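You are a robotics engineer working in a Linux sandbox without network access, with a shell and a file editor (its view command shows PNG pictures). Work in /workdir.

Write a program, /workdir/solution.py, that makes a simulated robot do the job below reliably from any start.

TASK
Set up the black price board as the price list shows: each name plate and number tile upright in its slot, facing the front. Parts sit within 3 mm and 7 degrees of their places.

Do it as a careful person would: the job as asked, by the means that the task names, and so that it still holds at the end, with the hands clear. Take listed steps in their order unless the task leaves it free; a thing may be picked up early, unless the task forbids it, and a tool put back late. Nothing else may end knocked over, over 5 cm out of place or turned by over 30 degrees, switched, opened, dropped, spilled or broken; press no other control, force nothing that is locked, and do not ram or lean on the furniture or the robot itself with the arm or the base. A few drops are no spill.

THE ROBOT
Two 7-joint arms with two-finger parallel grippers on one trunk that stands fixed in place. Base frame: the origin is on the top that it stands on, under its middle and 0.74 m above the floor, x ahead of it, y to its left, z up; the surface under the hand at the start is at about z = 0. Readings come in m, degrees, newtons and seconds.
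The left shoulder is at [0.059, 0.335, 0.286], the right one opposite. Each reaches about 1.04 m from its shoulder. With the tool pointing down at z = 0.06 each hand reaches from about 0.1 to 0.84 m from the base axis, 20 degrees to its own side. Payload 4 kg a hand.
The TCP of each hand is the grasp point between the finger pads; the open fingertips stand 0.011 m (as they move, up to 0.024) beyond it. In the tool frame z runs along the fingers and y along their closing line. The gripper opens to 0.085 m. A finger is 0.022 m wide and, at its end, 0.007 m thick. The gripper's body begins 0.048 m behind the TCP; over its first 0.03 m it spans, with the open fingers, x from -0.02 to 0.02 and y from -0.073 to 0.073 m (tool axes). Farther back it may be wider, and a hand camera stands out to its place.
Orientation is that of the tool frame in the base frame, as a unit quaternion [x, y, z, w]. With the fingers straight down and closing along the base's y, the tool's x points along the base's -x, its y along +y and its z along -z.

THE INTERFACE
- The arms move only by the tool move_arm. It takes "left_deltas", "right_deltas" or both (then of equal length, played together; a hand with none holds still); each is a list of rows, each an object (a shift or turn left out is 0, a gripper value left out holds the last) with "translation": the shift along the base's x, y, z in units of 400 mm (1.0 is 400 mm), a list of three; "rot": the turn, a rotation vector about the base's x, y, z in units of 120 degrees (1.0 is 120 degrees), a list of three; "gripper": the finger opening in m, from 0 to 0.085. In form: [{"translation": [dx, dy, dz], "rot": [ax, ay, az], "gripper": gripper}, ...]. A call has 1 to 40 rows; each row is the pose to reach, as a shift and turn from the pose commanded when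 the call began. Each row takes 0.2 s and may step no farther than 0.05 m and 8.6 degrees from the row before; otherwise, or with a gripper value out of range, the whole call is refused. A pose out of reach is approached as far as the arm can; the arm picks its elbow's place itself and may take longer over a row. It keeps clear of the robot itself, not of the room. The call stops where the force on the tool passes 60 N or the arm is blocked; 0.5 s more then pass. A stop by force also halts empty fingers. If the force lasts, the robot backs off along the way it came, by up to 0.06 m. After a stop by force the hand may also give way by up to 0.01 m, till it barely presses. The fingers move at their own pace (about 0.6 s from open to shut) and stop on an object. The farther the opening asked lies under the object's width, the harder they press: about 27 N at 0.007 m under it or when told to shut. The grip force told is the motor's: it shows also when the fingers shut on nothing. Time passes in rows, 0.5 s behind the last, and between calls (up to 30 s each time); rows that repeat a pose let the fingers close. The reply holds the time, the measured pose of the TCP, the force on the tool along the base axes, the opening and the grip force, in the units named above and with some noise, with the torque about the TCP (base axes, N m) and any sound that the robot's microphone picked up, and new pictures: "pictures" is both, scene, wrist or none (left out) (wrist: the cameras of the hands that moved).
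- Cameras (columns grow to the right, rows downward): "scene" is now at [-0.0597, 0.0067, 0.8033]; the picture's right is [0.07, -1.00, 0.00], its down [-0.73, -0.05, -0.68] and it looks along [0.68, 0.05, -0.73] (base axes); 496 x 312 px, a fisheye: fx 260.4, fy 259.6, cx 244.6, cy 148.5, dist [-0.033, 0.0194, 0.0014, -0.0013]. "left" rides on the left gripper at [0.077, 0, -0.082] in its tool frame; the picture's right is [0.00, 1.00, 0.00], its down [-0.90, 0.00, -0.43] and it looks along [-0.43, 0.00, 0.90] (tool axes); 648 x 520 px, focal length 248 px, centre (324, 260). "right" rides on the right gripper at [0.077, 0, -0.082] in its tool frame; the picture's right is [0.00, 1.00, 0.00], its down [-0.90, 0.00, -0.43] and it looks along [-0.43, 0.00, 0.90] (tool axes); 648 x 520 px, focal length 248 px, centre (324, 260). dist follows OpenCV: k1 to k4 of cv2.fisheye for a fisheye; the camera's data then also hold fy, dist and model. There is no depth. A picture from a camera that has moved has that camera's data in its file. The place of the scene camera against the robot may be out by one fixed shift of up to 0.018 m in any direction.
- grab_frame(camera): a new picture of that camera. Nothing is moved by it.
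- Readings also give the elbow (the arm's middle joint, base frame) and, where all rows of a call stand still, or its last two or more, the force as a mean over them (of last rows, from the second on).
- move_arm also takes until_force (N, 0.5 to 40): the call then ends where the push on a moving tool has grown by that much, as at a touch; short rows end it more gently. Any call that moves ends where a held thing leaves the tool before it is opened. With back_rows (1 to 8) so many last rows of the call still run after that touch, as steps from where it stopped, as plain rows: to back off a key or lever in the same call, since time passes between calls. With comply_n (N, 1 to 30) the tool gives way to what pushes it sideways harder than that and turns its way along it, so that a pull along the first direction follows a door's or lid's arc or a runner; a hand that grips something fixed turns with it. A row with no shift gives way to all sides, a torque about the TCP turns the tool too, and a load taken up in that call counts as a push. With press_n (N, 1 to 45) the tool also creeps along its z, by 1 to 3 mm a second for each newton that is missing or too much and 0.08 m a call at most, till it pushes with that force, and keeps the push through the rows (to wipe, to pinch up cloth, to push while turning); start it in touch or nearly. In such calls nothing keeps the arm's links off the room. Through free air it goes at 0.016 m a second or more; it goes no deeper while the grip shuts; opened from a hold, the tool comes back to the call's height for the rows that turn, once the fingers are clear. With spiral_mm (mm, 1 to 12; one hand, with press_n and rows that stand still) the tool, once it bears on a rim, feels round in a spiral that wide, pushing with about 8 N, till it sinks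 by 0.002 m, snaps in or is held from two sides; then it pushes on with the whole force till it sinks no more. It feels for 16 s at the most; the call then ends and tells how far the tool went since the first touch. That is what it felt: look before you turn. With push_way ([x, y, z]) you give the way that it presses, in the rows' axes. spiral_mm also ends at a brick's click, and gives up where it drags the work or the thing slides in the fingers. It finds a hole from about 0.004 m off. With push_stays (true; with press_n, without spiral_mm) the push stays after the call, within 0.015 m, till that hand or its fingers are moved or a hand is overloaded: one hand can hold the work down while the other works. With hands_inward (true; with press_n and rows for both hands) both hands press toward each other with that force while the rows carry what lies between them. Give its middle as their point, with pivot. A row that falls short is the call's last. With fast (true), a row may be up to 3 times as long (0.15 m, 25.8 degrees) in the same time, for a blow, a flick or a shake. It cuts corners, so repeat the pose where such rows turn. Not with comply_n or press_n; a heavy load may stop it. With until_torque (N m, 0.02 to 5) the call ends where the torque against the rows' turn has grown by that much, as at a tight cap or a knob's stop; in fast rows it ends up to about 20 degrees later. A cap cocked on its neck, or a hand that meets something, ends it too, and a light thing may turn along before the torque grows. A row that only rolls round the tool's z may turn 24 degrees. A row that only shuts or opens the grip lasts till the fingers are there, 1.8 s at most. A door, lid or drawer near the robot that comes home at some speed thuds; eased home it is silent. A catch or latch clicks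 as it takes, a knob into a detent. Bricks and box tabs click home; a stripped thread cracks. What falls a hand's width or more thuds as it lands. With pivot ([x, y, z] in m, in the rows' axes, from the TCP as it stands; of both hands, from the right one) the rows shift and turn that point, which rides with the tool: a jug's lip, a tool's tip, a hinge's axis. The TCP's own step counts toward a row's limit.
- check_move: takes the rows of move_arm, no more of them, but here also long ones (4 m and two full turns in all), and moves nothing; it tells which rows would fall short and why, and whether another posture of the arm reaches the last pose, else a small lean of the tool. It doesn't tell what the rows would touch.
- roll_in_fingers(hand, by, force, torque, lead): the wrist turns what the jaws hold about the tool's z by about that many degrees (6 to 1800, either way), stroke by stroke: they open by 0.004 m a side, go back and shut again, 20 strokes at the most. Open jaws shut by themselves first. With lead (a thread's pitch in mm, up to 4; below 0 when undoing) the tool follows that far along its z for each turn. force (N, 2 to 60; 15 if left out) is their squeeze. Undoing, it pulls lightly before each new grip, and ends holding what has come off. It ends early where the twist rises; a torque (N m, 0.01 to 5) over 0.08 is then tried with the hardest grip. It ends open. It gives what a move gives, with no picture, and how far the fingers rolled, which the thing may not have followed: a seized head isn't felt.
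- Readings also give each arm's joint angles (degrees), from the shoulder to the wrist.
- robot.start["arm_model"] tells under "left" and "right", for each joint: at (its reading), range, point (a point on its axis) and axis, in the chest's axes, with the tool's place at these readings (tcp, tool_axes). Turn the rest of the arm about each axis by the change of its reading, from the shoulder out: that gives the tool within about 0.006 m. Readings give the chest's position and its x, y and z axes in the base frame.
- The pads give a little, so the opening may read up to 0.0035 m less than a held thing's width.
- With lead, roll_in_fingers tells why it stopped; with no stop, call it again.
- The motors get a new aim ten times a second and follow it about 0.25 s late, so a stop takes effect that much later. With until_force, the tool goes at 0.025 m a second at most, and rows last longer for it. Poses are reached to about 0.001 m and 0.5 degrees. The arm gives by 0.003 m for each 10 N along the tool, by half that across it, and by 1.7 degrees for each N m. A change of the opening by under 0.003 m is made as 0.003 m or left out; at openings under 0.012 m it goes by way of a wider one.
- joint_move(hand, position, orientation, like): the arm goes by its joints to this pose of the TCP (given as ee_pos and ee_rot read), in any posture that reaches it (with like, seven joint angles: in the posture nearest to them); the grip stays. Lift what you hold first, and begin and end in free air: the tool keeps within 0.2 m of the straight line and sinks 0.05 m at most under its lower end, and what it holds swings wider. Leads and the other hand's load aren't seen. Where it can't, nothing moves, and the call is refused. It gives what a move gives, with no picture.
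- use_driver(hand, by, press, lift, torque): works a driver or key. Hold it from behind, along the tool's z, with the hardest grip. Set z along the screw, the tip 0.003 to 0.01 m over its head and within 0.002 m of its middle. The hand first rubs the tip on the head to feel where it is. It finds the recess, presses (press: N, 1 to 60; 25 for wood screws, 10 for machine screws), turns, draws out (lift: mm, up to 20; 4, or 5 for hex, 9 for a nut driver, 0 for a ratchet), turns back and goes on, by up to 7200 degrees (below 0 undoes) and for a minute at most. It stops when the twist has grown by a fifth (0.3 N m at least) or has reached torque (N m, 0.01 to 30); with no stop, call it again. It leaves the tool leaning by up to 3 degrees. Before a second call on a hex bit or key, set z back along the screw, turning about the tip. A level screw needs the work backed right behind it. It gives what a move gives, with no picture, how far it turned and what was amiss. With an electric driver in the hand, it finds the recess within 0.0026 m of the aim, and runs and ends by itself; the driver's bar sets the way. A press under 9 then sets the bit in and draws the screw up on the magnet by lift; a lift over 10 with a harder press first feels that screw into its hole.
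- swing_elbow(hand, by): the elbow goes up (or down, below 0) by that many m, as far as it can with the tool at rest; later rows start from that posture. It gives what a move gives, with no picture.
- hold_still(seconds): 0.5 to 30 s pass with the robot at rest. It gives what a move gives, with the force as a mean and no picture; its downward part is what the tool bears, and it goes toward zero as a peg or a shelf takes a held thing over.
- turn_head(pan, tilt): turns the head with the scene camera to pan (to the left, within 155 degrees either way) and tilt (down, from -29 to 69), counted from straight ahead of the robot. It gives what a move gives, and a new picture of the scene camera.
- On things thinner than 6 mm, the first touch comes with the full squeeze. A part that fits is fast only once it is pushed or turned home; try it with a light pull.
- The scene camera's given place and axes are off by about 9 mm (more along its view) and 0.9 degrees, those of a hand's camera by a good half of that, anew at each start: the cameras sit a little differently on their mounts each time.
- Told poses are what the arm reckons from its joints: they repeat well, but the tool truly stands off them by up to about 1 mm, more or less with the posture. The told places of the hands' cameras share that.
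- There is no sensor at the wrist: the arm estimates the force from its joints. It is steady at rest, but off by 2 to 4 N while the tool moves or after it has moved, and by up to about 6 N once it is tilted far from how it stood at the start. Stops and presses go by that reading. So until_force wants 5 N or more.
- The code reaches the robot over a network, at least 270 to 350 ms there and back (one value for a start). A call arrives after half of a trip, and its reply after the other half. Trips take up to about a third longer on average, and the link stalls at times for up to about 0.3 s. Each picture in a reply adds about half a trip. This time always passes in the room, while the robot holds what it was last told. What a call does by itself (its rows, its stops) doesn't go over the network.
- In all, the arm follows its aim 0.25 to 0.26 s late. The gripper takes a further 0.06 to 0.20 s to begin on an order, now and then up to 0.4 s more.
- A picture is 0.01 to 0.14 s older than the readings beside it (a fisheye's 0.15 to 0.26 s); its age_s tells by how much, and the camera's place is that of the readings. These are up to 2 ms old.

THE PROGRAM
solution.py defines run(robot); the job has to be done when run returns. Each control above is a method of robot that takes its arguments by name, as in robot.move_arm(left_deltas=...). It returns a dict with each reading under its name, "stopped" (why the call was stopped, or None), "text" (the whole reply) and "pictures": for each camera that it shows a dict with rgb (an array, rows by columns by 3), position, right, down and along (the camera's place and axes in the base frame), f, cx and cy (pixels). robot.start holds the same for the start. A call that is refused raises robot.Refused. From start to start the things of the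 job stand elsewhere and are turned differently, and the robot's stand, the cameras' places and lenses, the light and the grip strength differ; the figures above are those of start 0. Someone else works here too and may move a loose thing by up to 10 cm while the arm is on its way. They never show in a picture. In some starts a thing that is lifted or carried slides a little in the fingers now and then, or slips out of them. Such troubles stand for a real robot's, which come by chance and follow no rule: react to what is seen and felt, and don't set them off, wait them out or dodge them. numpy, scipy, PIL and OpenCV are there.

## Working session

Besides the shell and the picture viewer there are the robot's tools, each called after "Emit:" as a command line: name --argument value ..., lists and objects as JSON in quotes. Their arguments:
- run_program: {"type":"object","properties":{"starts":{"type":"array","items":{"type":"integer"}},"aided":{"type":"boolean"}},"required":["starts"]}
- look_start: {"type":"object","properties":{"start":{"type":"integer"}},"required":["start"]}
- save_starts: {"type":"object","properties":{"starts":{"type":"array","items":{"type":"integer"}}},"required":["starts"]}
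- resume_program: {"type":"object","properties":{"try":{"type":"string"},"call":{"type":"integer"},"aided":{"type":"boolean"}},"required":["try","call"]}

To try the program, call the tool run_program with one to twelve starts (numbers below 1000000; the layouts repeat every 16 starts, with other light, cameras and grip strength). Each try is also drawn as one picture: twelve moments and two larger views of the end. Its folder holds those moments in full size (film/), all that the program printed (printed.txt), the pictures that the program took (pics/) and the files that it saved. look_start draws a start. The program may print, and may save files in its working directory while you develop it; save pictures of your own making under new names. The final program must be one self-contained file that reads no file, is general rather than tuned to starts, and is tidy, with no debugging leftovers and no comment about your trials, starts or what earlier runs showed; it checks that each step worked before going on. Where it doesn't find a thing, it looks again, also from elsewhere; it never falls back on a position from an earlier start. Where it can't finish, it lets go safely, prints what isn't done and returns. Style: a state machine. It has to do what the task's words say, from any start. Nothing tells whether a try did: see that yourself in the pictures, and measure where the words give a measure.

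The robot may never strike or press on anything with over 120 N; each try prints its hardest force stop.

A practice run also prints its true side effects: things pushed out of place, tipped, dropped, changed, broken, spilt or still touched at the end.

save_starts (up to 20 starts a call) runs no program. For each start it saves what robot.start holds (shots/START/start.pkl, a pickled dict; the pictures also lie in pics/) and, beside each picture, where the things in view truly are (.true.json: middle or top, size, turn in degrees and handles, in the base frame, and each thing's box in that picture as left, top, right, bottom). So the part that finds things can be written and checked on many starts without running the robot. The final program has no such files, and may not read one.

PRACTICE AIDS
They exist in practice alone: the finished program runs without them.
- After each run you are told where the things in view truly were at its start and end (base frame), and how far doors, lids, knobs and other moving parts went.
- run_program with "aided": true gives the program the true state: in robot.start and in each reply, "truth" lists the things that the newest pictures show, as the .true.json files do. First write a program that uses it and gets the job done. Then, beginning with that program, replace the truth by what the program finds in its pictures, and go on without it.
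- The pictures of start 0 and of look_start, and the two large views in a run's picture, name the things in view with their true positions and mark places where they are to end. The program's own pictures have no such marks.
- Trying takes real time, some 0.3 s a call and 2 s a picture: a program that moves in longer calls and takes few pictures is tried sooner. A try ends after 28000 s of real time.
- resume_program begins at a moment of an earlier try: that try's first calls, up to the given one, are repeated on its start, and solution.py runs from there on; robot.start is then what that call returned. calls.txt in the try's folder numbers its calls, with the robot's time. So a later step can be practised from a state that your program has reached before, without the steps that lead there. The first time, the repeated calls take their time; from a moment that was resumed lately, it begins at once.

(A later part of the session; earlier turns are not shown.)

```bash
cd /workdir/dev; sed -n 240,315p p1_vision.py; cat p2b_grips.py
```

```text
        self.marks.append((*place, *direction, kind))
        self.blind_sides.append(blind_side)

    def add_edge(self, start, end, pitch=0.008, **traits):
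        span = np.subtract(end, start)
        count = max(3, round(norm(span) / pitch))
        for share in (np.arange(count) + 1) / (count + 1):
            self.add_mark(start + share * span, unit(span), **traits)

    def add_outline(self, corners, pitch=0.008):
        for start, end in zip(corners, np.roll(corners, 1, axis=0)):
            self.add_edge(start, end, pitch=pitch)

    def visible_marks(self, view, pose, masked):
        marks = np.array(self.marks)
        rays = apply(inv(pose), view.camera[:3, 3]) - marks[:, :3]
        rays[rays == 0] = 1e-9
        shown = (rays * self.blind_sides).sum(1) <= 0
        for low, high in self.boxes:
            cuts = (np.array([low + 1e-4, high - 1e-4])[:, None] - marks[:, :3]) / rays
            shown &= cuts.max(0).min(1) < np.maximum(cuts.min(0).max(1), 0)
        if masked:
            shown &= view.shows(pose, marks[:, :3])
        return marks[shown]


def rectangle(middle, size):
    """Corners of a level rectangle."""
    return middle + np.array([(-1, -1, 0), (1, -1, 0), (1, 1, 0), (-1, 1, 0)]) * (size[0] / 2, size[1] / 2, 0)


def mark_normals(view, pose, marks):
    """Where the marks fall in the picture, and the directions across them."""
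    pixels = view.project(pose, marks[:, :3])
    along = unit(view.project(pose, marks[:, :3] + 1e-3 * marks[:, 3:6]) - pixels)
    return pixels, np.where(marks[:, 6:] == LINE_END, along, along[:, ::-1] * (-1, 1))


def crosswise(marks):
    """Which marks fix a thing's place along its x."""
    return (np.abs(marks[:, 3]) < 0.5) | (marks[:, 6] == LINE_END)


def sweep(view, model, pose, offsets, masked=True):
    """Of these offsets from a pose, the one whose marks lie best on the picture's edges."""
    marks = model.visible_marks(view, pose, masked)
    x, y = mark_normals(view, pose, marks)[1].T
    doubled = np.stack([x * x - y * y, 2 * x * y], 1) * np.where(crosswise(marks), 3, 1)[:, None]
    poses = pose @ offset(offsets)

    def agreement(kind, image, beyond=0.0):
        some = marks[:, 6] == kind
        pixels = view.project(poses, marks[some, :3] + beyond * marks[some, 3:6])
        return np.einsum("pmk,mk->p", view.nearest(view.directions[image], pixels), doubled[some])

    score = (agreement(STEP, STEP) + agreement(LINE, LINE)
             + (agreement(LINE_END, LINE, 0.002) - agreement(LINE_END, LINE, -0.002)) / 6
             - 1e-3 * norm(offsets / np.maximum(np.abs(offsets).max(0), 1e-9), axis=1))
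    return poses[score.argmax()]


def trace(view, pose, marks, reach):
    """The picture's edges within reach (pixels) of the marks: places, normals, which were found."""
    pixels, normals = mark_normals(view, pose, marks)
    across = np.arange(-reach - 3, reach + 3.1, 0.25)
    sideways = normals[:, ::-1] * (-1, 1) * np.where(marks[:, 6:] == LINE_END, 0.4, 1)
    profiles = np.mean([view.colours((pixels + side * sideways)[:, None] + normals[:, None] * across[:, None])
                        for side in (-1, 0, 1)], axis=0)
    steps = norm(gaussian_filter1d(profiles, 3, axis=1, order=1), axis=2) * 4 / np.sqrt(3)
    lines = gaussian_filter1d(profiles.mean(2), 4.5, axis=1, order=2) * -16
    response = np.where(marks[:, 6:] == LINE, lines, steps)
    before, middle, after = response[:, :-2], response[:, 1:-1], response[:, 2:]
    across = across[1:-1]
    peak = (middle > before) & (middle >= after) & (middle > 2.5) & (np.abs(across) <= reach)
    merit = peak * np.sqrt(np.abs(middle)) * np.exp(-(across / reach) ** 2)
    best = np.arange(len(marks)), merit.argmax(1)


# ---------------------------------------------------------------- grips
# A grip is the tool's pose in the frame of the part that it holds.

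def grip_on(side, lean):
    """A grip by the faces from the top, with the camera to the left (0) or right (180)."""
    return frame((0, 0, TALL / 2 - 0.01), (0, lean, 0)) @ frame((0, 0, 0.012), (0, 0, side)) @ DOWN


def by_the_top(grip, width):
    """Whether a part can be set into a slot with this grip."""
    x, _, z = apply(grip, (0, 0, 0.012))
    return abs(grip[1, 1]) > 0.98 and grip[2, 2] < -0.89 and abs(x) < width / 2 - 0.015 and 0.014 < z < 0.035


def span_of(grip, width):
    return float(part_size(width)[np.abs(grip[:3, 1]).argmax()])


def squared(grip):
    """The grip once the shut fingers have lined the part up."""
    closing = grip[:3, 1]
    axis = np.round(closing)
    place = grip[:3, 3] * (1 - np.abs(axis))
    return frame(place, np.degrees(np.cross(closing, axis))) @ frame(-grip[:3, 3]) @ grip


@lru_cache
def all_grips(width):
    """Grips by the faces and by the edges as (cost, grip), the firmest first."""
    size, grips = part_size(width), []
    angles = np.add.outer((0, 90, 180, 270), (-36, -24, -12, 0, 12, 24, 36, 45)).ravel()
    for closing, angle in itertools.product(np.eye(3)[size < 0.07], angles):
        section = grid(*(np.arange(0.0005 - side / 2, side / 2, 0.001) if side else [0] for side in size * (1 - closing)))
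        pointing = apply(frame(turn=angle * closing), np.roll(closing, 1))
        across = np.cross(closing, pointing)
        for aside in np.arange(-6, 7) * (0.008 if width == PLATE else 0.004):
            depths = section[np.abs(section @ across - aside) < 0.011] @ pointing
            for tip in depths.min(initial=1) + np.array([0.006, 0.009, 0.013, 0.017, 0.022]):
                contact = np.sum(depths < tip)  # in square millimetres
                if contact < 75 or len(depths) == 0:
                    continue
                grip = frame(aside * across + (tip - fingertip(size @ closing)) * pointing)
                grip[:3, :3] = np.c_[across, closing, pointing]
                grips += [(60 / contact + 6 * abs(aside), grip @ frame(turn=(0, 0, side))) for side in (0, 180)]
    return sorted(grips, key=lambda choice: choice[0])


def closing_in(span, opening):
    """Points that a hand sweeps as it comes up to a part and shuts on it, in the tool frame."""
    wide, shut = hand_points(round(opening, 3), 0.008), hand_points(span, 0.008)
    return np.vstack([shut, wide, wide - (0, 0, 0.015), wide - (0, 0, 0.03)])


class Relief:
    """The heights of solids around a place, for telling fast what is above them all."""
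    PITCH, REACH = 0.0015, 0.3

    def __init__(self, solids, middle):
        self.corner = middle[:2] - self.REACH
        steps = np.arange(0, 2 * self.REACH, self.PITCH)
        origins = np.stack(np.meshgrid(*np.add.outer(self.corner, steps), [1], indexing="ij"), -1)[:, :, 0]
        self.heights = cv2.dilate(1 - first_hit(origins, np.array([0, 0, -1.0]), solids), np.ones((3, 3)))

    def headroom(self, points):
        rows, columns = ((points[:, :2] - self.corner) / self.PITCH + 0.5).astype(int).clip(0, len(self.heights) - 1).T
        return (points[:, 2] - self.heights[rows, columns]).min()
```

```bash
cd /workdir/dev; sed -n 1,330p p3_job.py
```

```text
# ---------------------------------------------------------------- the workplace

SURE = 0.65  # least quality of a fit that counts as having found a thing
LOOKOUTS = ((0.3, 0.33), (0.3, -0.33), (0.3, 0), (0.55, 0), (0.3, 0.52), (0.3, -0.52),
            (0.5, 0.3), (0.5, -0.3), (0.18, 0.18), (0.18, -0.18))
MEETING = (0.31, 0, 0.37)  # where one hand holds a part out to the other


def eye(place, toward, yaw):
    """The tool's pose with the camera at this place and the fingers pointing this way."""
    swing = np.cross((0, 0, -1), unit(toward))
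    turned = frame(turn=unit(swing) * np.degrees(np.arcsin(norm(swing)))) @ frame(turn=(0, 0, yaw)) @ DOWN
    return frame(place) @ turned @ frame(-MOUNT[:3, 3])


def ring(radius, angles):
    return radius * np.c_[np.cos(np.radians(angles)), np.sin(np.radians(angles))]


def cheapest(choices):
    return sorted(choices, key=lambda choice: choice[0])


class Workplace:
    """The two arms and the things on the table: getting about among them and looking at them."""

    def __init__(self, robot):
        self.robot, reading = robot, dict(robot.start)
        self.arms = [Arm(robot, "left", reading), Arm(robot, "right", reading)]
        self.things = self.board, self.number_rack, self.plate_rack, self.price_list = new_things()
        self.slots = self.board.slots + self.number_rack.slots + self.plate_rack.slots

    def other(self, arm):
        return self.arms[arm is self.arms[0]]

    def fixtures(self, margin=0.003):
        """The price list, the robot's posts and the parts that stand in slots."""
        posts = [(frame((*post, 0.15)), box((0.1, 0.1, 0.3))) for post in (Arm.MAST, *(a.shoulder[:2] for a in self.arms))]
        parts = [(slot.pose, box(part_size(slot.width))) for slot in self.slots if slot.filled]
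        return [self.price_list.solid(margin), *posts, *parts]

    def solids(self, margin=0.003):
        return [slab(0), *self.fixtures(margin), *(stand.solid() for stand in self.things[:3])]

    def skyline(self):
        """What a travelling hand keeps above: the stands, wherever they are, and the price list."""
        return [slab(0.29)] if self.price_list.pose is None else [slab(0.15), self.price_list.solid(0.015)]

    def cramp(self, arm, tool):
        """What it costs to hold a hand at this pose in free air."""
        return arm.strain(tool) + 50 * max(0, 0.015 - clearance(apply(tool, arm.outline), self.skyline()))

    def travel(self, arm, goal):
        """Rise clear of the stands and go to a pose above them, keeping away from the other hand."""
        other = self.other(arm)
        arm.rise(arm.pose[2, 3] + 0.166 - apply(arm.pose, arm.outline)[:, 2].min())
        hull = np.array([(other.outline.min(0) - 0.02, other.outline.max(0) + 0.02)])
        arm.swing(goal, [*self.skyline(), (other.pose, hull)])

    def park(self, arm):
        goal = frame((0.2, arm.sign * 0.64, 0.36), (0, 0, -arm.sign * 115)) @ DOWN
        if gap(arm.pose, goal)[0] > 0.02:
            self.travel(arm, goal)

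    def gets_to(self, arm, goal):
        """Park the other hand and travel to a pose. Tells whether there was a way."""
        self.park(self.other(arm))
        try:
            self.travel(arm, goal)
        except NoWay:
            return False
        return True

    def meet(self, holder, grip, poses):
        """Hold a part out and bring the other hand to one of these (cost, pose in the part's frame)."""
        def cost(arm, tool):
            return self.cramp(arm, tool) + 5 * max(0, 0.15 - arm.sign * backed(tool, Arm.HAND)[1, 3])

        other = self.other(holder)
        parts = frame(MEETING, Rotation.random(900, 0).as_rotvec(degrees=True))
        easy = cheapest((cost(holder, part @ grip), part) for part in parts)[:250]
        choices = cheapest((held + extra + cost(other, part @ pose), part, pose)
                           for held, part in easy for extra, pose in poses)
        for _, part, pose in choices[:5]:
            if self.gets_to(holder, part @ grip):
                with suppress(NoWay):
                    self.travel(other, holder.pose @ inv(grip) @ pose)
                    return pose
        raise Trouble("the hands cannot be brought together")

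    def look_at(self, middle, size, slant, distance, arms=None):
        """Look at a level rectangle from this far, the line of sight slanting by this (x, y) from the vertical.

        Returns the arm that took the picture, or None if none gets there with ease."""
        toward = unit(np.array([*slant, -1.0]))
        place = middle[:3, 3] - distance * toward
        points = grid(*np.outer(size, np.linspace(-0.5, 0.5, 4)), [0])
        choices = []
        for arm, yaw, share in itertools.product(arms or self.arms, range(0, 360, 15), (0, 0.5, 1)):
            tool, view = at_least(eye(place, toward * (share, share, 1), yaw), PASS), arm.view
            pixels = view.project(view.tool @ inv(tool) @ middle, points)
            cost = self.cramp(arm, tool) + 3 * (1 - view.nearest(view.free, pixels).mean())
            if cost < 1:
                choices.append((cost + gap(arm.pose, tool) @ (0.2, 0.0005), arm, tool))
        for _, arm, tool in cheapest(choices)[:4]:
            if self.gets_to(arm, tool):
                arm.look()
                return arm
        return None

    def sight(self, arm, thing):
        """Renew a thing's pose from the arm's last picture. Tells whether it shows there."""
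        model, fits = thing.model(), []
        if thing.pose is not None:
            fits.append(track(arm.view, model, thing.pose, arm.calibrated))
            if fits[0].quality > (0.5 if np.all(gap(fits[0].pose, thing.pose) < (0.003, 1)) else 0.8):
                thing.pose = fits[0].pose
                return True
        fits += filter(None, [search(arm.view, model, arm.calibrated)])
        best = max(fits, key=lambda found: found.quality, default=None)
        if best is None or best.quality < SURE:
            return False
        thing.pose = best.pose
        return True

    def locate(self, thing, arms=None):
        """Look for a thing from high up: where it was last seen, and then all over the table."""
        last = [] if thing.pose is None else [thing.pose[:2, 3]]
        for x, y in last + list(LOOKOUTS):
            arm = self.look_at(frame((x, y, 0.05)), (0.3, 0.3), (0.4 * (x > 0.45), 0), 0.45, arms)
            if arm is None:
                continue
            for other in self.things:
                if other.pose is None and other is not thing:
                    self.sight(arm, other)
            if self.sight(arm, thing):
                return
        raise Trouble(f"the {thing.name} is not to be seen")

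    def confirm(self, arm, stand):
        """Renew a stand's pose from the arm's last picture; if it isn't there, find it and fail the step."""
        if not self.sight(arm, stand):
            self.locate(stand, [arm] if arm.holds else None)
            raise Trouble(f"the {stand.name} was not where it had been")

    def front_views(self, thing, height, size, distance):
        """Pictures of a thing's front, each from elsewhere."""
        for ahead, aside in itertools.product((0.9, 0.6, 0.4), (0, 0.45, -0.45, 0.9, -0.9)):
            middle = raised(level(thing.pose), height)
            arm = self.look_at(middle, size, middle[:2, :2] @ (aside, ahead), distance)
            if arm and self.sight(arm, thing):
                yield arm.view
            elif arm:
                self.locate(thing)

    def seeking_views(self, spot, slants, distance, size, colour):
        """Pictures of a spot, with the signs of a fallen part marked in them."""
        for slant in slants:
            ray = np.array([*-slant, 1])
            hidden = first_hit(spot + 0.015 * ray, ray, self.solids()) < np.inf
            arm = None if hidden else self.look_at(frame(spot), (size, size), slant, distance)
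            if arm:
                arm.view.depth = arm.view.depth_of(self.solids())
                arm.view.signs = part_signs(arm.view, self.fixtures(), colour)
                yield arm.view


# ---------------------------------------------------------------- the job

@dataclass(eq=False)
class Transfer:
    """A part's way from its rack to the board."""
    source: Slot  # where it stands; None once it has been taken out
    goal: Slot
    target: Slot = None  # where it goes next: its goal, or a slot where it stops over for a new grip
    arm: Arm = None
    grip: np.ndarray = None
    pose: np.ndarray = None  # where it was last seen or felt, while it is lost
    checked: bool = False  # whether the other hand's camera has seen it in the fingers
    failures: int = 0

    @property
    def width(self):
        return self.goal.width

    def tool_at(self, slot, shift=(0, 0, 0)):
        """The tool's pose with the part seated in this slot, or so far off its seat."""
        return slot.pose @ frame(shift) @ self.grip

    def seated(self):
        return self.arm.pose[2, 3] - self.tool_at(self.target)[2, 3] < DEPTH / 3


class State(Enum):
    SURVEY = auto()
    CALIBRATE = auto()
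    READ = auto()
    CHOOSE = auto()
    APPROACH = auto()
    PICK = auto()
    CARRY = auto()
    AIM = auto()
    INSERT = auto()
    RELEASE = auto()
    SEEK = auto()
    FETCH = auto()
    SHOW = auto()
    HAND_OVER = auto()
    GIVE_UP = auto()
    INSPECT = auto()
    FINISH = auto()
    DONE = auto()


class Job(Workplace):
    """Each state has a method of its name, which checks its step and returns the next state."""
    TRIES = 10  # failed steps after which a part is given up

    def __init__(self, robot):
        super().__init__(robot)
        self.wanted = {}
        self.queue = []
        self.transfer = None
        self.right = set()  # the board's slots that have been seen to be as the list shows
        self.failures = Counter()
        self.random = np.random.default_rng(0)

    def run(self):
        state = State.SURVEY
        while state is not State.DONE:
            try:
                state = getattr(self, state.name.lower())()
            except (Trouble, self.robot.Refused) as trouble:
                print(f"{state.name}: {trouble}")
                state = self.after_failure(state)
        undone = [slot.name for slot in self.board.slots if slot not in self.right]
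        print("Not done: " + ", ".join(undone) if undone else "The board is set up as the list shows.")

    def after_failure(self, state):
        self.failures[state] += 1
        again = self.failures[state] < 3
        if state in (State.SURVEY, State.CALIBRATE, State.READ, State.INSPECT):
            return state if again else State.FINISH
        if state in (State.GIVE_UP, State.FINISH):
            return state if again else State(state.value + 1)
        transfer = self.transfer
        transfer.failures += 1
        if transfer.arm and transfer.arm.span and not transfer.arm.holds:
            transfer.pose = transfer.arm.pose
        if transfer.failures > self.TRIES:
            return State.GIVE_UP
        if transfer.arm and transfer.arm.holds:
            in_order = state not in (State.FETCH, State.SHOW, State.HAND_OVER)
            return State.CARRY if in_order and transfer.failures % 2 else State.SHOW
        return State.CHOOSE if transfer.source else State.SEEK

    def varied(self, choices):
        """Choices by their cost, which chance blurs more with each failure, so that others get their turn."""
        return cheapest((cost + self.random.normal(0, 0.04 * self.transfer.failures), *rest) for cost, *rest in choices)

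    def take(self, arm, part):
        """Shut the fingers on the part at this pose."""
        transfer = self.transfer
        grip = squared(inv(part) @ arm.pose)
        arm.shut_on(span_of(grip, transfer.width), apply(inv(grip), box_points(*box(part_size(transfer.width))[0], 0.04)))
        transfer.arm, transfer.grip, transfer.checked = arm, grip, False

    # ---- getting ready

    def survey(self):
        for arm, thing in itertools.product(self.arms, self.things):
            if thing.pose is None:
                self.sight(arm, thing)
        for arm in self.arms:
            arm.open()
        for thing in reversed(self.things):
            if thing.pose is None:
                self.locate(thing)
        return State.CALIBRATE

    def board_sightings(self, arm):
        """Pictures of the board in several postures, each with the board's pose in it."""
        sightings = []
        for roll, along, lean in ((-100, 0.06, 0), (-50, -0.06, 18), (0, 0, 0), (50, 0.06, 18), (100, -0.06, 0)):
            middle = apply(self.board.pose, (along, 0, 0.05))
            outward = unit((middle - arm.shoulder) * (1, 1, 0))
            choices = []
            for tilt in np.radians((lean, lean + 15, -lean)):
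                toward = outward * np.sin(tilt) - (0, 0, np.cos(tilt))
                yaw = 180 + np.degrees(np.arctan2(outward[1], outward[0])) + roll
                tool = at_least(eye(middle - 0.26 * toward, toward, yaw), PASS)
                choices.append((self.cramp(arm, tool), tool))
            cost, tool = cheapest(choices)[0]
            if cost < 1 and self.gets_to(arm, tool):
                arm.look()
                if self.sight(arm, self.board):
                    sightings.append((arm.view, self.board.pose))
        return sightings

    def calibrate(self):
        """Find how each camera sits on its hand."""
        for arm in self.arms:
            if arm.calibrated:
                continue
            sightings = self.board_sightings(arm)
            if len(sightings) < 3:
                self.locate(self.board)
                raise Trouble(f"the {arm.side} camera has seen too little of the board")
            mount = camera_mount(sightings)
            places = [view.tool @ mount @ inv(view.camera) @ pose for view, pose in sightings]
            if any(np.any(gap(place, places[-1]) > (0.002, 0.8)) for place in places):
                raise Trouble(f"the {arm.side} camera's pictures of the board disagree")
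            arm.mount, arm.calibrated, self.board.pose = mount, True, places[-1]
        return State.READ

    def read(self):
        """Match what the list shows for each slot with a part in the racks."""
        view = next(self.front_views(self.price_list, 0.14, (0.4, 0.2), 0.36), None)
        if view is None:
            raise Trouble("the price list cannot be read")
        self.wanted = {slot: listed_look(view, self.price_list.pose, slot) for slot in self.board.slots}
        self.queue = self.match(self.plate_rack) + self.match(self.number_rack)
        return State.CHOOSE

    def match(self, rack):
        width = rack.slots[0].width
        goals = [slot for slot in self.board.slots if slot.width == width]
        wanted = np.array([self.wanted[slot] for slot in goals])
```

```bash
cd /workdir/dev; sed -n 330,660p p3_job.py; cat p9_debug.py p8_data.py
```

```text
        wanted = np.array([self.wanted[slot] for slot in goals])
        likeness = np.zeros((len(goals), len(rack.slots)))
        for view in self.front_views(rack, 0.07, (rack.width, rack.rows * rack.run), 0.27):
            looks = np.array([part_look(view, slot.pose, width) for slot in rack.slots])
            likeness = np.maximum(likeness, wanted @ looks.T)
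            rows, columns = linear_sum_assignment(likeness, maximize=True)
            chosen, (second, best) = likeness[rows, columns], np.sort(likeness).T[-2:]
            if np.all((chosen > np.maximum(best - 0.06, 0.86)) | (chosen > np.maximum(second + 0.15, 0.75))):
                return [Transfer(rack.slots[column], goals[row]) for row, column in zip(rows, columns)]
        raise Trouble(f"the parts in the {rack.name} cannot be matched with the list")

    # ---- from slot to slot

    def grips(self, source, target):
        """The ways to take a part from slot to slot, easiest first: (cost, arm, grip)."""
        choices = []
        for arm, side, lean in itertools.product(self.arms, (0, 180), range(-24, 25, 8)):
            grip = grip_on(side, lean)
            pick, place = source.pose @ grip, target.pose @ grip
            way = at_least(pick, PASS), pick, at_least(pick, CARRY), at_least(place, CARRY), place
            end_hidden = abs((grip @ MOUNT)[0, 3]) < source.width / 2 + 0.01
            cost = (max(map(arm.strain, way)) + 0.4 * (lean / 24) ** 2 + 0.5 * end_hidden
                    + gap(arm.pose, pick) @ (0.2, 0.0002))
            choices.append((cost, arm, grip))
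        return cheapest(choices)

    def stations(self):
        """The slots to which the part can go next, with the cost of the rest of its way from there."""
        goal = self.transfer.goal
        free = [slot for slot in self.slots if slot.width == goal.width and not slot.filled and slot is not goal]
        return [(0, goal)] + [(0.7 + self.grips(slot, goal)[0][0] / 2, slot) for slot in free]

    def choose(self):
        """Take up the next part. If no one grip suits both ends of its way, it stops over in a free slot."""
        if not self.queue:
            return State.INSPECT
        transfer = self.transfer = self.queue[0]
        self.clear_hands()
        choices = [(cost + onward, arm, grip, slot)
                   for onward, slot in self.stations() for cost, arm, grip in self.grips(transfer.source, slot)]
        for _, transfer.arm, transfer.grip, transfer.target in self.varied(choices)[:15]:
            self.park(self.other(transfer.arm))
            if all(transfer.arm.reaches(transfer.tool_at(slot)) for slot in (transfer.source, transfer.target)):
                return State.APPROACH
        raise Trouble("no hand reaches both the part and its slot")

    def approach(self):
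        """Bring a hand above the part and see that its stand is still there."""
        transfer = self.transfer
        self.travel(transfer.arm, at_least(transfer.tool_at(transfer.source), PASS))
        transfer.arm.look()
        self.confirm(transfer.arm, transfer.source.stand)
        transfer.arm.expect(at_least(transfer.tool_at(transfer.source), PASS), (0.008, 3))
        return State.PICK

    def pick(self):
        transfer = self.transfer
        arm, source, above = transfer.arm, transfer.source, (0, 0, 0.03)
        arm.feel_to(transfer.tool_at(source, above))
        arm.look()
        self.confirm(arm, source.stand)
        arm.expect(transfer.tool_at(source, above))
        if not arm.feel_to(transfer.tool_at(source)):
            raise Trouble("the fingers met something above the part")
        arm.expect(transfer.tool_at(source))
        source.filled, transfer.source = False, None
        self.take(arm, source.pose)
        arm.go_to(raised(arm.pose, DEPTH + 0.004), pace=0.005)
        return State.CARRY

    def look_past_part(self):
        """Take a picture, renew the grip and the pose of the stand ahead from it."""
        transfer = self.transfer
        view = transfer.arm.look()
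        found = held_part(view, view.tool @ inv(transfer.grip), transfer.width)
        if found.share > 0.58:
            transfer.grip = inv(found.pose) @ view.tool
        elif not transfer.checked:
            raise Trouble("the part does not show between the fingers")
        view.mask(view.tool @ inv(transfer.grip), part_size(transfer.width) + (0.003, 0.003, 0))
        self.confirm(transfer.arm, transfer.target.stand)

    def carry(self):
        """Bring the part above its slot and see that the stand is still there."""
        transfer = self.transfer
        if not self.gets_to(transfer.arm, at_least(transfer.tool_at(transfer.target), CARRY)):
            raise Trouble("there is no way to the slot")
        self.look_past_part()
        transfer.arm.expect(at_least(transfer.tool_at(transfer.target), CARRY), (0.01, 4))
        return State.AIM

    def aim(self):
        """Just in front of the slot, measure both the slot and the part's place in the fingers in one picture."""
        transfer = self.transfer
        arm, target, before = transfer.arm, transfer.target, (0, -0.016, DEPTH + 0.012)
        arm.go_to(at_least(transfer.tool_at(target, before), arm.pose[2, 3]))
        if not arm.feel_to(transfer.tool_at(target, before)):
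            raise Trouble("the part met something above its slot")
        self.look_past_part()
        arm.expect(transfer.tool_at(target, before), (0.008, 3))
        return State.INSERT

    def insert(self):
        transfer = self.transfer
        arm, target = transfer.arm, transfer.target
        for height in (0.009, 0.007, 0.005):
            if not arm.feel_to(transfer.tool_at(target, (0, 0, DEPTH + height))):
                raise Trouble("the part met something above its slot")
            part = arm.pose @ inv(transfer.grip)
            if abs(np.radians(yaw_of(inv(target.pose) @ part))) * target.width / 2 < 0.00025:
                break
        foot = (0, 0, -TALL / 2)
        way = apply(target.pose, foot) - apply(part, foot) - (0, 0, 0.001)
        arm.feel_to(frame(way) @ arm.pose, pace=0.0025, force=6)
        if not transfer.seated():
            arm.feel_round()
        if not transfer.seated():
            raise Trouble("the part did not go into its slot")
        return State.RELEASE

    def release(self):
        """Let go, and see that the part stands in its slot."""
        transfer = self.transfer
        arm, target = transfer.arm, transfer.target
        transfer.pose = target.pose
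        arm.open()
        arm.rise(PASS)
        if not stands_in(arm.look(), target):
            views = itertools.islice(self.front_views(target.stand, 0.07, (target.stand.width, 0.18), 0.27), 3)
            if not any(stands_in(view, target) for view in views):
                raise Trouble("the part does not stand in its slot")
        target.filled, transfer.source = True, target
        if target is transfer.goal:
            self.queue.remove(transfer)
        return State.CHOOSE

    # ---- getting back a part that has fallen

    def clear_hands(self):
        """Open the hands that hold nothing, and draw them back from whatever they are at."""
        for arm in self.arms:
            if not arm.holds:
                if gap(arm.pose, self.other(arm).pose)[0] < 0.12 or arm.opening != OPEN:
                    arm.withdraw(0.07)
                    arm.rise(PASS)
                arm.open()

    def seek(self):
        """Look over ever more of the table around where the part was lost, and closely at each sign of it."""
        transfer = self.transfer
        colour = self.wanted[transfer.goal] if transfer.width == PLATE else None
        self.clear_hands()
        views, lost = [], transfer.pose[:3, 3] * (1, 1, 0) + (0, 0, 0.04)
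        for radius, count in ((0.1, 3), (0.2, 6), (0.35, 8)):
            for aside in ring(radius, self.random.uniform(0, 360) + np.arange(count) * 360 / count):
                spot = lost + (*aside, 0.12)
                views += self.seeking_views(spot, [-aside / 4], 0.27, 0.2, colour)
            for spot in likely_spots(views, lost, radius + 0.18):
                slants = np.r_[[(0, 0)], ring(0.5, (0, 120, 240, 60, 180, 300)), ring(0.25, (0, 120, 240))]
                close = list(itertools.islice(self.seeking_views(spot, slants, 0.23, 0.12, colour), 4))
                found = find_part(close, transfer.width, spot) if len(close) > 1 else None
                if found and found.share > 0.55 and found.matched.sum() > 70:
                    transfer.pose = found.pose
                    return State.FETCH
        raise Trouble("the part that has fallen is not to be seen")

    def free_grips(self):
        """The grips for which the fallen part leaves room, the best first: (cost, arm, grip, opening)."""
        part, width = self.transfer.pose, self.transfer.width
        relief, itself = Relief(self.solids(0.008), part[:3, 3]), [(np.eye(4), box(part_size(width)))]
        steep = [(cost + 0.6 * (1 + (part @ grip)[2, 2]) + extra, grip, play)
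                 for cost, grip in all_grips(width) if (part @ grip)[2, 2] < -0.3
                 for extra, play in ((0, 0.016), (0.15, 0.007))]
        choices = []
        for cost, grip, play in cheapest(steep):
            if choices and cost > min(choice[0] for choice in choices) + 0.2:
                break
            tool, span = part @ grip, span_of(grip, width)
            points = closing_in(span, span + play)
            if relief.headroom(apply(tool, points)) > 0.001 and clearance(apply(grip, points), itself) > -0.0005:
                for arm in self.arms:
                    strain = max(arm.strain(tool), self.cramp(arm, at_least(backed(tool, 0.03), CARRY)))
                    choices.append((cost + strain, arm, grip, span + play))
        return self.varied(choices)

    def fetch(self):
        """Pick the fallen part up, by its faces or its edges."""
        transfer = self.transfer
        for _, arm, grip, opening in self.free_grips()[:12]:
            tool = transfer.pose @ grip
            self.park(self.other(arm))
            if arm.reaches(tool) and self.gets_to(arm, at_least(backed(tool, 0.03), CARRY)):
                break
        else:
            raise Trouble("no hand can get hold of the part that has fallen")
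        view = arm.look()
        view.depth = view.depth_of(self.solids())
        found = fit([view], part_model(transfer.width), transfer.pose, (0.001, 0.001, 0.001, 0.5, 0.5, 0.5))
        if len(found.marks) > 15 and found.share < 0.35:
            raise Trouble("the part is not where it had been")
        arm.open(opening)
        if not (arm.feel_to(backed(tool, 0.03)) and arm.feel_to(tool, pace=0.003, force=6)):
            arm.expect(tool, (0.0025, 2))
        self.take(arm, transfer.pose)
        arm.feel_to(raised(arm.pose, 0.03), force=15)
        return State.SHOW

    def see_in_hand(self):
        """A picture by the free hand's camera, and the fit of the held part in it."""
        transfer = self.transfer
        holder, view = transfer.arm, self.other(transfer.arm).look()
        view.depth = view.depth_of([(holder.pose, hand_boxes(holder.span))])
        return view, shown_part(view, holder.pose, transfer.grip, transfer.width)

    def placings(self, arm, grip, stations):
        """Where a part can be set down with this grip: (cost, slot)."""
        return [(onward + max(arm.strain(slot.pose @ grip), arm.strain(at_least(slot.pose @ grip, CARRY))), slot)
                for onward, slot in stations if by_the_top(grip, self.transfer.width)]

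    def show(self):
        """Show the part to the other hand's camera, to see how it sits in the fingers and where its print is."""
        transfer = self.transfer
        holder = transfer.arm
        self.clear_hands()
        for side in (0, 180):
            hand, poses = (transfer.grip, hand_boxes(holder.span)), []
            for slant, roll in itertools.product(ring(0.6, range(0, 360, 60)), range(0, 360, 90)):
                face = frame(turn=(0, 0, side)) @ frame(turn=(90, 0, 0))
                tool = face @ eye(0.17 * unit(np.array([*-slant, 1])), (*slant, -1), roll)
                points = apply(face, grid(np.linspace(-0.4, 0.4, 5) * transfer.width, np.linspace(-0.02, 0.02, 5), [0.004]))
                hidden = np.mean(first_hit(points, (tool @ MOUNT)[:3, 3] - points, [hand]) < 1)
                if clearance(apply(tool, self.other(holder).outline), [hand]) > 0.03:
                    poses.append((3 * hidden, tool))
            self.meet(holder, transfer.grip, self.varied(poses)[:10])
            view, found = self.see_in_hand()
            if found.share > 0.5:
                upright = printed_way(view, found.pose, transfer.width)
                transfer.grip = inv(found.pose if upright is None else upright) @ holder.pose
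                if upright is not None:
                    transfer.checked = True
                    return self.set_out()
        raise Trouble("the print on the part does not show")

    def set_out(self):
        """Choose a slot for the part in the hand, or else a new grip."""
        transfer = self.transfer
        self.park(self.other(transfer.arm))
        for cost, transfer.target in self.varied(self.placings(transfer.arm, transfer.grip, self.stations()))[:4]:
            if cost < 2 and transfer.arm.reaches(transfer.tool_at(transfer.target)):
                return State.CARRY
        return State.HAND_OVER

    def second_grips(self):
        """Grips by the faces that keep clear of the hand that holds the part: (cost, grip)."""
        transfer = self.transfer
        holder, stations = transfer.arm, self.stations()
        boxes = np.r_[hand_boxes(holder.span), hand_boxes(holder.opening)]
        choices = [(cost + min([2.5] + [placing for placing, _ in self.placings(self.other(holder), grip, stations)])
                    + 0.5 * (1 - abs(grip[2, 2])), grip)
                   for cost, grip in all_grips(transfer.width) if span_of(grip, transfer.width) == THICK]
        points = closing_in(THICK, OPEN)
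        clear = ((cost, grip) for cost, grip in self.varied(choices)
                 if clearance(apply(grip, points), [(transfer.grip, boxes)]) > 0.003)
        return list(itertools.islice(clear, 8))

    def hand_over(self):
        """Pass the part to the other hand, which takes it by the top if there is room."""
        transfer = self.transfer
        giver, taker = transfer.arm, self.other(transfer.arm)
        ready = self.meet(giver, transfer.grip, [(cost, backed(grip, 0.1)) for cost, grip in self.second_grips()])
        grip = backed(ready, -0.1)
        _, found = self.see_in_hand()
        if found.share < 0.45 or gap(found.pose, giver.pose @ inv(transfer.grip))[0] > 0.004:
            raise Trouble("the part has moved in the fingers")
        if not (taker.feel_to(backed(found.pose @ grip, 0.03)) and taker.feel_to(found.pose @ grip, force=6)):
            raise Trouble("the hands met before the part was reached")
        self.take(taker, found.pose)
        giver.withdraw(0.08)
        giver.open()
        return self.set_out() if by_the_top(transfer.grip, transfer.width) else State.SHOW

    # ---- the end

    def put_down(self, arm):
        """Lay what a hand holds on a free spot of the table."""
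        choices = []
        for x, y, yaw in grid(np.arange(0.12, 0.5, 0.04), np.arange(-0.56, 0.6, 0.04), (0, 120, 240)):
            tool = frame((x, y, 0.07), (0, 0, yaw)) @ DOWN
            room = clearance(apply(tool, arm.outline), self.solids()[1:])
            choices.append((arm.strain(tool) - 20 * min(room, 0.08), tool))
        for _, tool in cheapest(choices)[:8]:
            if self.gets_to(arm, at_least(tool, 0.3)):
                arm.feel_to(raised(tool, -0.05))
                arm.open(arm.opening)
                return
        raise Trouble("there is no free spot to put the part on")

    def give_up(self):
        """Leave this part and go on with the others."""
        self.clear_hands()
        if self.transfer.arm and self.transfer.arm.holds:
            self.put_down(self.transfer.arm)
        self.queue.remove(self.transfer)
        return State.CHOOSE

    def inspect(self):
        """See from the front that each slot shows what the list does."""
        filled = {slot for slot in self.board.slots if slot.filled}
        for view in self.front_views(self.board, 0.07, (0.36, 0.18), 0.3):
            self.right |= {slot for slot in filled if self.wanted[slot] @ part_look(view, slot.pose, slot.width)
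                           > (0.97 if slot.width == PLATE else 0.75)}
            if self.right == filled:
                break
        return State.FINISH

    def finish(self):
        self.clear_hands()
        for arm in self.arms:
            if arm.holds:
                self.put_down(arm)
            self.park(arm)
        return State.DONE


def run(robot):
    Job(robot).run()


# ==== DEBUG (development builds only)
import time as _time
np.set_printoptions(precision=2, suppress=True, linewidth=200)
_log = open("debug.txt", "w")
def _say(*a):
    print(*a, file=_log, flush=True)
def _mm(p):
    s = shift_and_turn(p); return np.r_[s[:3] * 1000, s[3:]]
class _Spy:
    def __init__(s, robot):
        s.r, s.start, s.Refused, s.n, s.truth = robot, robot.start, robot.Refused, 0, {}; s.pics = []
    def __getattr__(s, name):
        def call(**kw):
            out = getattr(s.r, name)(**kw); s.n += 1
            side = [h for h in ("left", "right") if h + "_deltas" in kw or kw.get("hand") == h]
            if name == "check_move": _say(f"  #{s.n} check", side, out["text"][:200].replace("\n", " | "))
            elif name == "grab_frame":
                s.pics.append((s.n, kw["camera"], {k: v for k, v in out.items() if k not in ("pictures", "text")})); _say(f"  #{s.n} pic", kw["camera"], len(s.pics)); s.truth = {t["name"]: t for t in out.get("truth", [])}
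            else:
                for h in side:
                    _say(f"  #{s.n} t={out['time_s']}", name[:4], h, len(kw.get(h + "_deltas", [])), out[h + "_ee_pos"], "w", out[h + "_width"], "F", out[h + "_contact_force"], "j", np.round(out[h + "_joint angles"]).astype(int), (out["stopped"] or "")[:150], [f"{k}: {v}" for k, v in out.items() if "sound" in k or "heard" in k or "micro" in k] or "")
            return out
        return call
def _wrap(owner, name, after):
    old = getattr(owner, name) if not isinstance(owner, dict) else owner[name]
    def new(*a, **k):
        out = old(*a, **k); after(out, *a, **k); return out
    if isinstance(owner, dict): owner[name] = new
    else: setattr(owner, name, new)
_G = globals()
_wrap(_G, "track", lambda f, *a, **k: _fits.append(f.quality))
_fits = []
def _after_sight(ok, job, arm, thing):
    t = job.robot.truth.get(thing.name); e = ""
    if t and ok: e = _mm(inv(frame((*t["centre"][:2], 0), (0, 0, t["yaw"]))) @ thing.pose)
    _say("   sight", thing.name, ok, f"q0={_fits[0]:.2f} qmax={max(_fits):.2f} n={len(_fits)}" if _fits else "", np.r_[thing.pose[:2, 3] * 1000, yaw_of(thing.pose)] if ok else "", e); _fits.clear()
_wrap(Job, "sight", _after_sight)
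_tools, _sights, _state = [], [], [""]
_wrap(Arm, "look", lambda v, arm: _tools.append(v.tool))
_old_sight = Job.sight
def _sight(job, arm, thing):
    if _tools and arm.view.tool is _tools[-1]:
        _sights.append(dict(k=len(_tools), state=_state[0], name=thing.name, prior=thing.pose, calibrated=arm.calibrated, mount=inv(arm.view.tool) @ arm.view.camera, free=np.packbits(arm.view.free), filled=[s.filled for s in getattr(thing, "slots", [])]))
    return _old_sight(job, arm, thing)
Job.sight = _sight
_wrap(Job, "held_part", lambda p, job, view: _say("   part", _mm(job.transfer.grip @ inv(view.tool) @ p)))
_wrap(_G, "camera_mount", lambda e, S: _say("   mount", _mm(inv(MOUNT) @ e), "resid", np.array([gap(v.tool @ e @ inv(v.camera) @ p, S[-1][0].tool @ e @ inv(S[-1][0].camera) @ S[-1][1]) * (1000, 1) for v, p in S]).ravel()))
_wrap(_G, "linear_sum_assignment", lambda o, m, **k: _say("   chosen", o[1], m[o], "\n   runner", np.array([np.delete(r, c).max() for r, c in zip(m, o[1])])))
_wrap(Arm, "feel_to", lambda ok, arm, goal, **k: _say("      err", (arm.pose - goal)[:3, 3] * 1000, _mm(arm.pose @ inv(goal))[3:]))
_wrap(Arm, "feel_round", lambda o, arm: _say("   SPIRAL", [l for l in arm.reading["text"].split("\n") if "first touch" in l or "stopped" in l]))
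_wrap(Job, "plan_grip", lambda o, job: _say("   grip", job.transfer.arm.side, _mm(job.transfer.grip @ DOWN)))
for _s in State:
    if hasattr(Job, _s.name.lower()):
        def _mk(old, s=_s):
            def new(job):
                t = job.transfer; _state[0] = s.name
                _say(s.name, f"cpu={_time.process_time():.0f}", (t.source.row, t.source.x, "->", t.target.row, t.target.x) if t and s.name == "APPROACH" else "")
                try: return old(job)
                except Exception as e: _say("TROUBLE", s.name, repr(e)[:300]); raise
            return new
        setattr(Job, _s.name.lower(), _mk(getattr(Job, _s.name.lower())))
def run(robot):
    import pickle
    spy = _Spy(robot); job = Job(spy)
    try: job.run()
    finally: pickle.dump(dict(pics=spy.pics, tools=_tools, sights=_sights, mounts={a.side: a.mount for a in job.arms}), open("log.pkl", "wb"))

# ==== DATA: let parts fall on purpose and take pictures
_rng = np.random.default_rng(); _drops = []
_carry = Job.carry
def _let_fall(job):
    t = job.transfer; arm = t.arm
    arm.rise(CARRY); goal = at_least(t.tool_at(t.target), CARRY); f = _rng.uniform(0, 1.2)
    a, b = arm.posture(arm.pose), arm.posture(goal)
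    mid, nxt = arm.tool_poses([a + min(f, 1) * (b - a), a + (min(f, 1) + 0.02) * (b - a)])
    job.travel(arm, mid); step = unit(nxt[:3, 3] - mid[:3, 3]) * (1, 1, 0) * 0.012
    if f > 1:
        arm.go_to(t.tool_at(t.target, (0, -0.016, DEPTH + 0.03 + _rng.uniform(0, 0.07)))); step = step * 0
    rows = arm.rows([frame(step * k) @ arm.pose for k in (1, 2, 3, 4, 5)]); rows[1]["gripper"] = 0.04
    arm.reading = job.robot.move_arm(**{f"{arm.side}_deltas": rows}); arm.set_grip(OPEN)
    return arm.pose
def _data_carry(job):
    t = job.transfer
    if t.failures or (t.target.width == TILE and _rng.random() < 0.25): t.failures = 1; return _carry(job)
    where = _let_fall(job); ks = []
    for slant in ((0, 0), (0.6, 0), (-0.3, 0.5), (-0.3, -0.5)):
        if job.look_at(frame((*where[:2, 3], 0.04)), (0.25, 0.25), slant, 0.28, [t.arm]): ks.append(len(_tools))
    _drops.append(dict(ks=ks, where=where, width=t.target.width, want=job.wanted[t.target], source=t.source.stand.slots.index(t.source),
                       poses=[x.pose for x in job.things], filled=[[s.filled for s in x.slots] for x in job.things[:3]]))
    import pickle; pickle.dump(_drops, open("drops.pkl", "wb"))
    return State.CHOOSE
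Job.carry = _data_carry
def _choose(job):
    if not job.queue or len(_drops) >= 8: return State.DONE
    job.failures = 0
    job.transfer = job.queue.pop(_rng.integers(min(4, len(job.queue)))); return State.APPROACH
Job.choose = _choose
```

```bash
cd /workdir/dev; cat t_f.py t_drop.py rl.py rp.py mont.py; sed -n 315,335p p1_vision.py; nproc; ls ../runs | tail -20
```

```text
from t_drop import *
import time,os
DD=list(drops())
class R: start=pickle.load(open('/workdir/shots/0/start.pkl','rb'))
def mkjob(D):
    job=Job(R)
    for a,b in zip(job.things,D['things']):
        a.pose=b.pose
        for s,t in zip(getattr(a,'slots',[]),getattr(b,'slots',[])): s.filled=t.filled
    for a in job.arms: a.reading[f'{a.side}_width']=OPEN
    job.transfer=Transfer(None,[s for s in job.board.slots if s.width==D['width'] and not s.filled][0]); return job
if __name__=='__main__':
  P=pickle.load(open('poses.pkl','rb')) if os.path.exists('poses.pkl') else {}
  for i,D in enumerate(DD):
    job=mkjob(D); c=np.array(D['true']['centre'])
    if i not in P:
        V=[view(D['run'],k)[0] for k in D['ks']]
        for v in V: v.depth=v.depth_of(job.solids()); v.signs=part_signs(v,job.fixtures(),D['want'] if D['width']>.1 else None)
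        f=find_part(V,D['width'],c+(0,0,.01)); P[i]=f.pose if norm(f.pose[:3,3]-c)<.004 else None
        if P[i] is None and D['true']['foot_top_z']==[0,.008]: P[i]=frame(c,(0,0,D['true']['yaw']))@frame(turn=(90,0,0))
        pickle.dump(P,open('poses.pkl','wb'))
    if P[i] is None: print(i,'no pose'); continue
    job.transfer.pose=P[i]; t0=time.time(); G=job.free_grips(); t1=time.time(); line=f"{i} {D['name']} tilt {D['true']['tilt']} n={len(G)} {t1-t0:.1f}s"
    if G:
        c,arm,g,o=G[0]; line+=f" cost {c:.2f} {arm.side} span {span_of(g,D['width'])} open {o:.3f} lean {np.degrees(np.arccos(-(P[i]@g)[2,2])):.0f} top {by_the_top(g,D['width'])}"
        arm.span=span_of(g,D['width']); arm.opening=round(o,3); job.transfer.arm=arm
        if not(by_the_top(g,D['width']) or by_the_top(frame(turn=(0,180,0))@g,D['width'])):
          for T in (np.eye(4),frame(turn=(0,180,0))):
            job.transfer.grip=T@g; S=job.second_grips(); line+=" | %.2f %s %s"%(S[0][0],by_the_top(S[0][1],D['width']),np.round(apply(S[0][1],(0,0,.024))*1000)) if S else ' | none'
          line+=' %.1fs'%(time.time()-t1)
    print(line,flush=True)
from rl import *
import os
PL=['brie','swiss','feta','gouda']; TI='zero one one two three four five five six seven eight nine'.split()
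def drops(pattern='017_start*'):
    for d in sorted(glob.glob('/workdir/runs/'+pattern)):
        run=os.path.basename(d); L,_=load(run)
        for D in pickle.load(open(d+'/drops.pkl','rb')):
            name=(PL if D['width']>.1 else TI)[D['source']]; D['run']=run; D['name']=name
            T=[t for k in D['ks'] for t in L['pics'][k-1][2]['truth'] if name in t['name']]
            things=new_things()
            for th,p in zip(things,D['poses']): th.pose=p
            for th,f in zip(things,D['filled']):
                for s,x in zip(th.slots,f): s.filled=x
            seats=np.array([(s.stand.pose@s.seat)[:3,3] for th in things[:3] for s in th.slots if s.filled])
            T=[t for t in T if norm(seats-t['centre'],axis=1).min()>.004]
            D['true']=min(T,key=lambda t:norm(np.subtract(t['centre'],D['where'][:3,3])[:2])) if T else None; D['things']=things
            yield D
if __name__=='__main__':
    ims=[]
    for i,D in enumerate(drops()):
        t=D['true']
        if t is None: print(i,D['run'],D['name'],'not seen',D['ks']); continue
        print(i,D['run'][4:],D['name'],len(D['ks']),'d=%.0f'%(1000*norm(np.subtract(t['centre'],D['where'][:3,3])[:2])),t['centre'],t['size'],t['yaw'],t['tilt'],t['foot_top_z'])
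        v,_=view(D['run'],D['ks'][min(1,len(D['ks'])-1)]); u=v.project(np.eye(4),np.array([t['centre']]))[0]
        im=cv2.getRectSubPix(v.rgb[...,::-1].astype(np.uint8),(170,150),tuple(map(float,u))); cv2.putText(im,str(i),(2,14),0,.5,(0,0,255),2); ims.append(im)
    mont(ims,'m.png',8,1.15)
import pickle
from rp import *
def load(run):
    L=pickle.load(open(f'/workdir/runs/{run}/log.pkl','rb'))
    names=sorted(x.split('/')[-1][:-4] for x in glob.glob(f'/workdir/runs/{run}/pics/*.png'))
    return L,names
def view(run,k,L=None):
    "k-th grab (1-based)"
    L,names=load(run); n,cam,r=L['pics'][k-1]
    names=[x for x in names if not x.startswith('000')]
    if 'tools' in L: tool=L['tools'][k-1]
    else:
        d=pic(run,names[k-1]); C=np.eye(4); C[:3]=np.array([d['right'],d['down'],d['along'],d['position']]).T
        tool=C@inv(MOUNT)
    assert names[k-1].endswith(cam)
    return View(pic(run,names[k-1]),tool,L['mounts'][cam]),r
def true(r,name):
    t=[t for t in r['truth'] if t['name']==name][0]; return frame((*t['centre'][:2],0),(0,0,t['yaw']))
def sight(run,s):
    "view and thing of a logged sighting"
    L,names=load(run); names=[x for x in names if not x.startswith('000')]
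    v=View(pic(run,names[s['k']-1]),L['tools'][s['k']-1],s['mount']); v.free=np.unpackbits(s['free']).reshape(v.free.shape)
    th=[t for t in new_things() if t.name==s['name']][0]; th.pose=s['prior']
    for sl,f in zip(getattr(th,'slots',[]),s['filled']): sl.filled=f
    return v,th
import json,glob,re,sys
from sol import *
from mont import mont
np.set_printoptions(precision=2,suppress=True,linewidth=200)
def mm(p): s=shift_and_turn(p); return np.r_[s[:3]*1000,s[3:]]
def un(six): six=np.array(six,float); return frame(six[:3]/1000,six[3:])
def pic(run,name):
    d=json.load(open(f'/workdir/runs/{run}/pics/{name}.json')); d['rgb']=cv2.imread(f'/workdir/runs/{run}/pics/{name}.png')[...,::-1]; return d
def draw(v,f,z=2):
    im=cv2.resize(v.rgb[...,::-1].astype(np.uint8),None,fx=z,fy=z,interpolation=cv2.INTER_CUBIC)
    for ff in (f if isinstance(f,list) else [f]):
      if len(ff.marks):
        for u,m in zip(v.project(ff.pose,ff.marks[:,:3]),ff.matched): cv2.circle(im,tuple(((u*z+(z-1)/2)*16).astype(int).clip(-9999,99999).tolist()),20,(0,255,0) if m else (0,0,255),-1,cv2.LINE_AA,4)
    return im
import sys,cv2,numpy as np
def mont(files,out,cols=3,scale=1.0):
    ims=[cv2.imread(f) if isinstance(f,str) else f for f in files]
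    H=max(i.shape[0] for i in ims); W=max(i.shape[1] for i in ims)
    ims=[cv2.copyMakeBorder(i,0,H-i.shape[0],0,W-i.shape[1],cv2.BORDER_CONSTANT) for i in ims]
    while len(ims)%cols: ims.append(ims[0]*0)
    m=np.vstack([np.hstack(ims[i:i+cols]) for i in range(0,len(ims),cols)])
    if scale!=1: m=cv2.resize(m,None,fx=scale,fy=scale,interpolation=cv2.INTER_AREA if scale<1 else cv2.INTER_CUBIC)
    cv2.imwrite(out,m)
if __name__=='__main__':
    mont(sys.argv[3:],'/workdir/dev/m.png',int(sys.argv[1]),float(sys.argv[2]))
    best = np.arange(len(marks)), merit.argmax(1)
    bend = np.minimum((before - 2 * middle + after)[best], -1e-6)
    found = across[best[1]] + (0.125 * (before - after)[best] / bend).clip(-0.2, 0.2)
    return pixels + normals * found[:, None], normals, peak[best]


@dataclass
class Fit:
    pose: np.ndarray
    marks: np.ndarray
    matched: np.ndarray

    @property
    def share(self):
        return self.matched.sum() / (len(self.marks) + 3)

    @property
    def quality(self):
        """Share of matched marks, among the lengthwise or the crosswise ones, whichever is less."""
        cross = crosswise(self.marks)
        return min(self.matched[some].sum() / (some.sum() + 3) for some in (cross, ~cross))
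2
013_start3
013_start5
013_start6
013_start7
013_start8
013_start9
014_start16
014_start17
014_start23
014_start28
014_start30
014_start31
015_start28
016_start0
017_start10
017_start13
017_start17
017_start23
017_start4
018_start0
```

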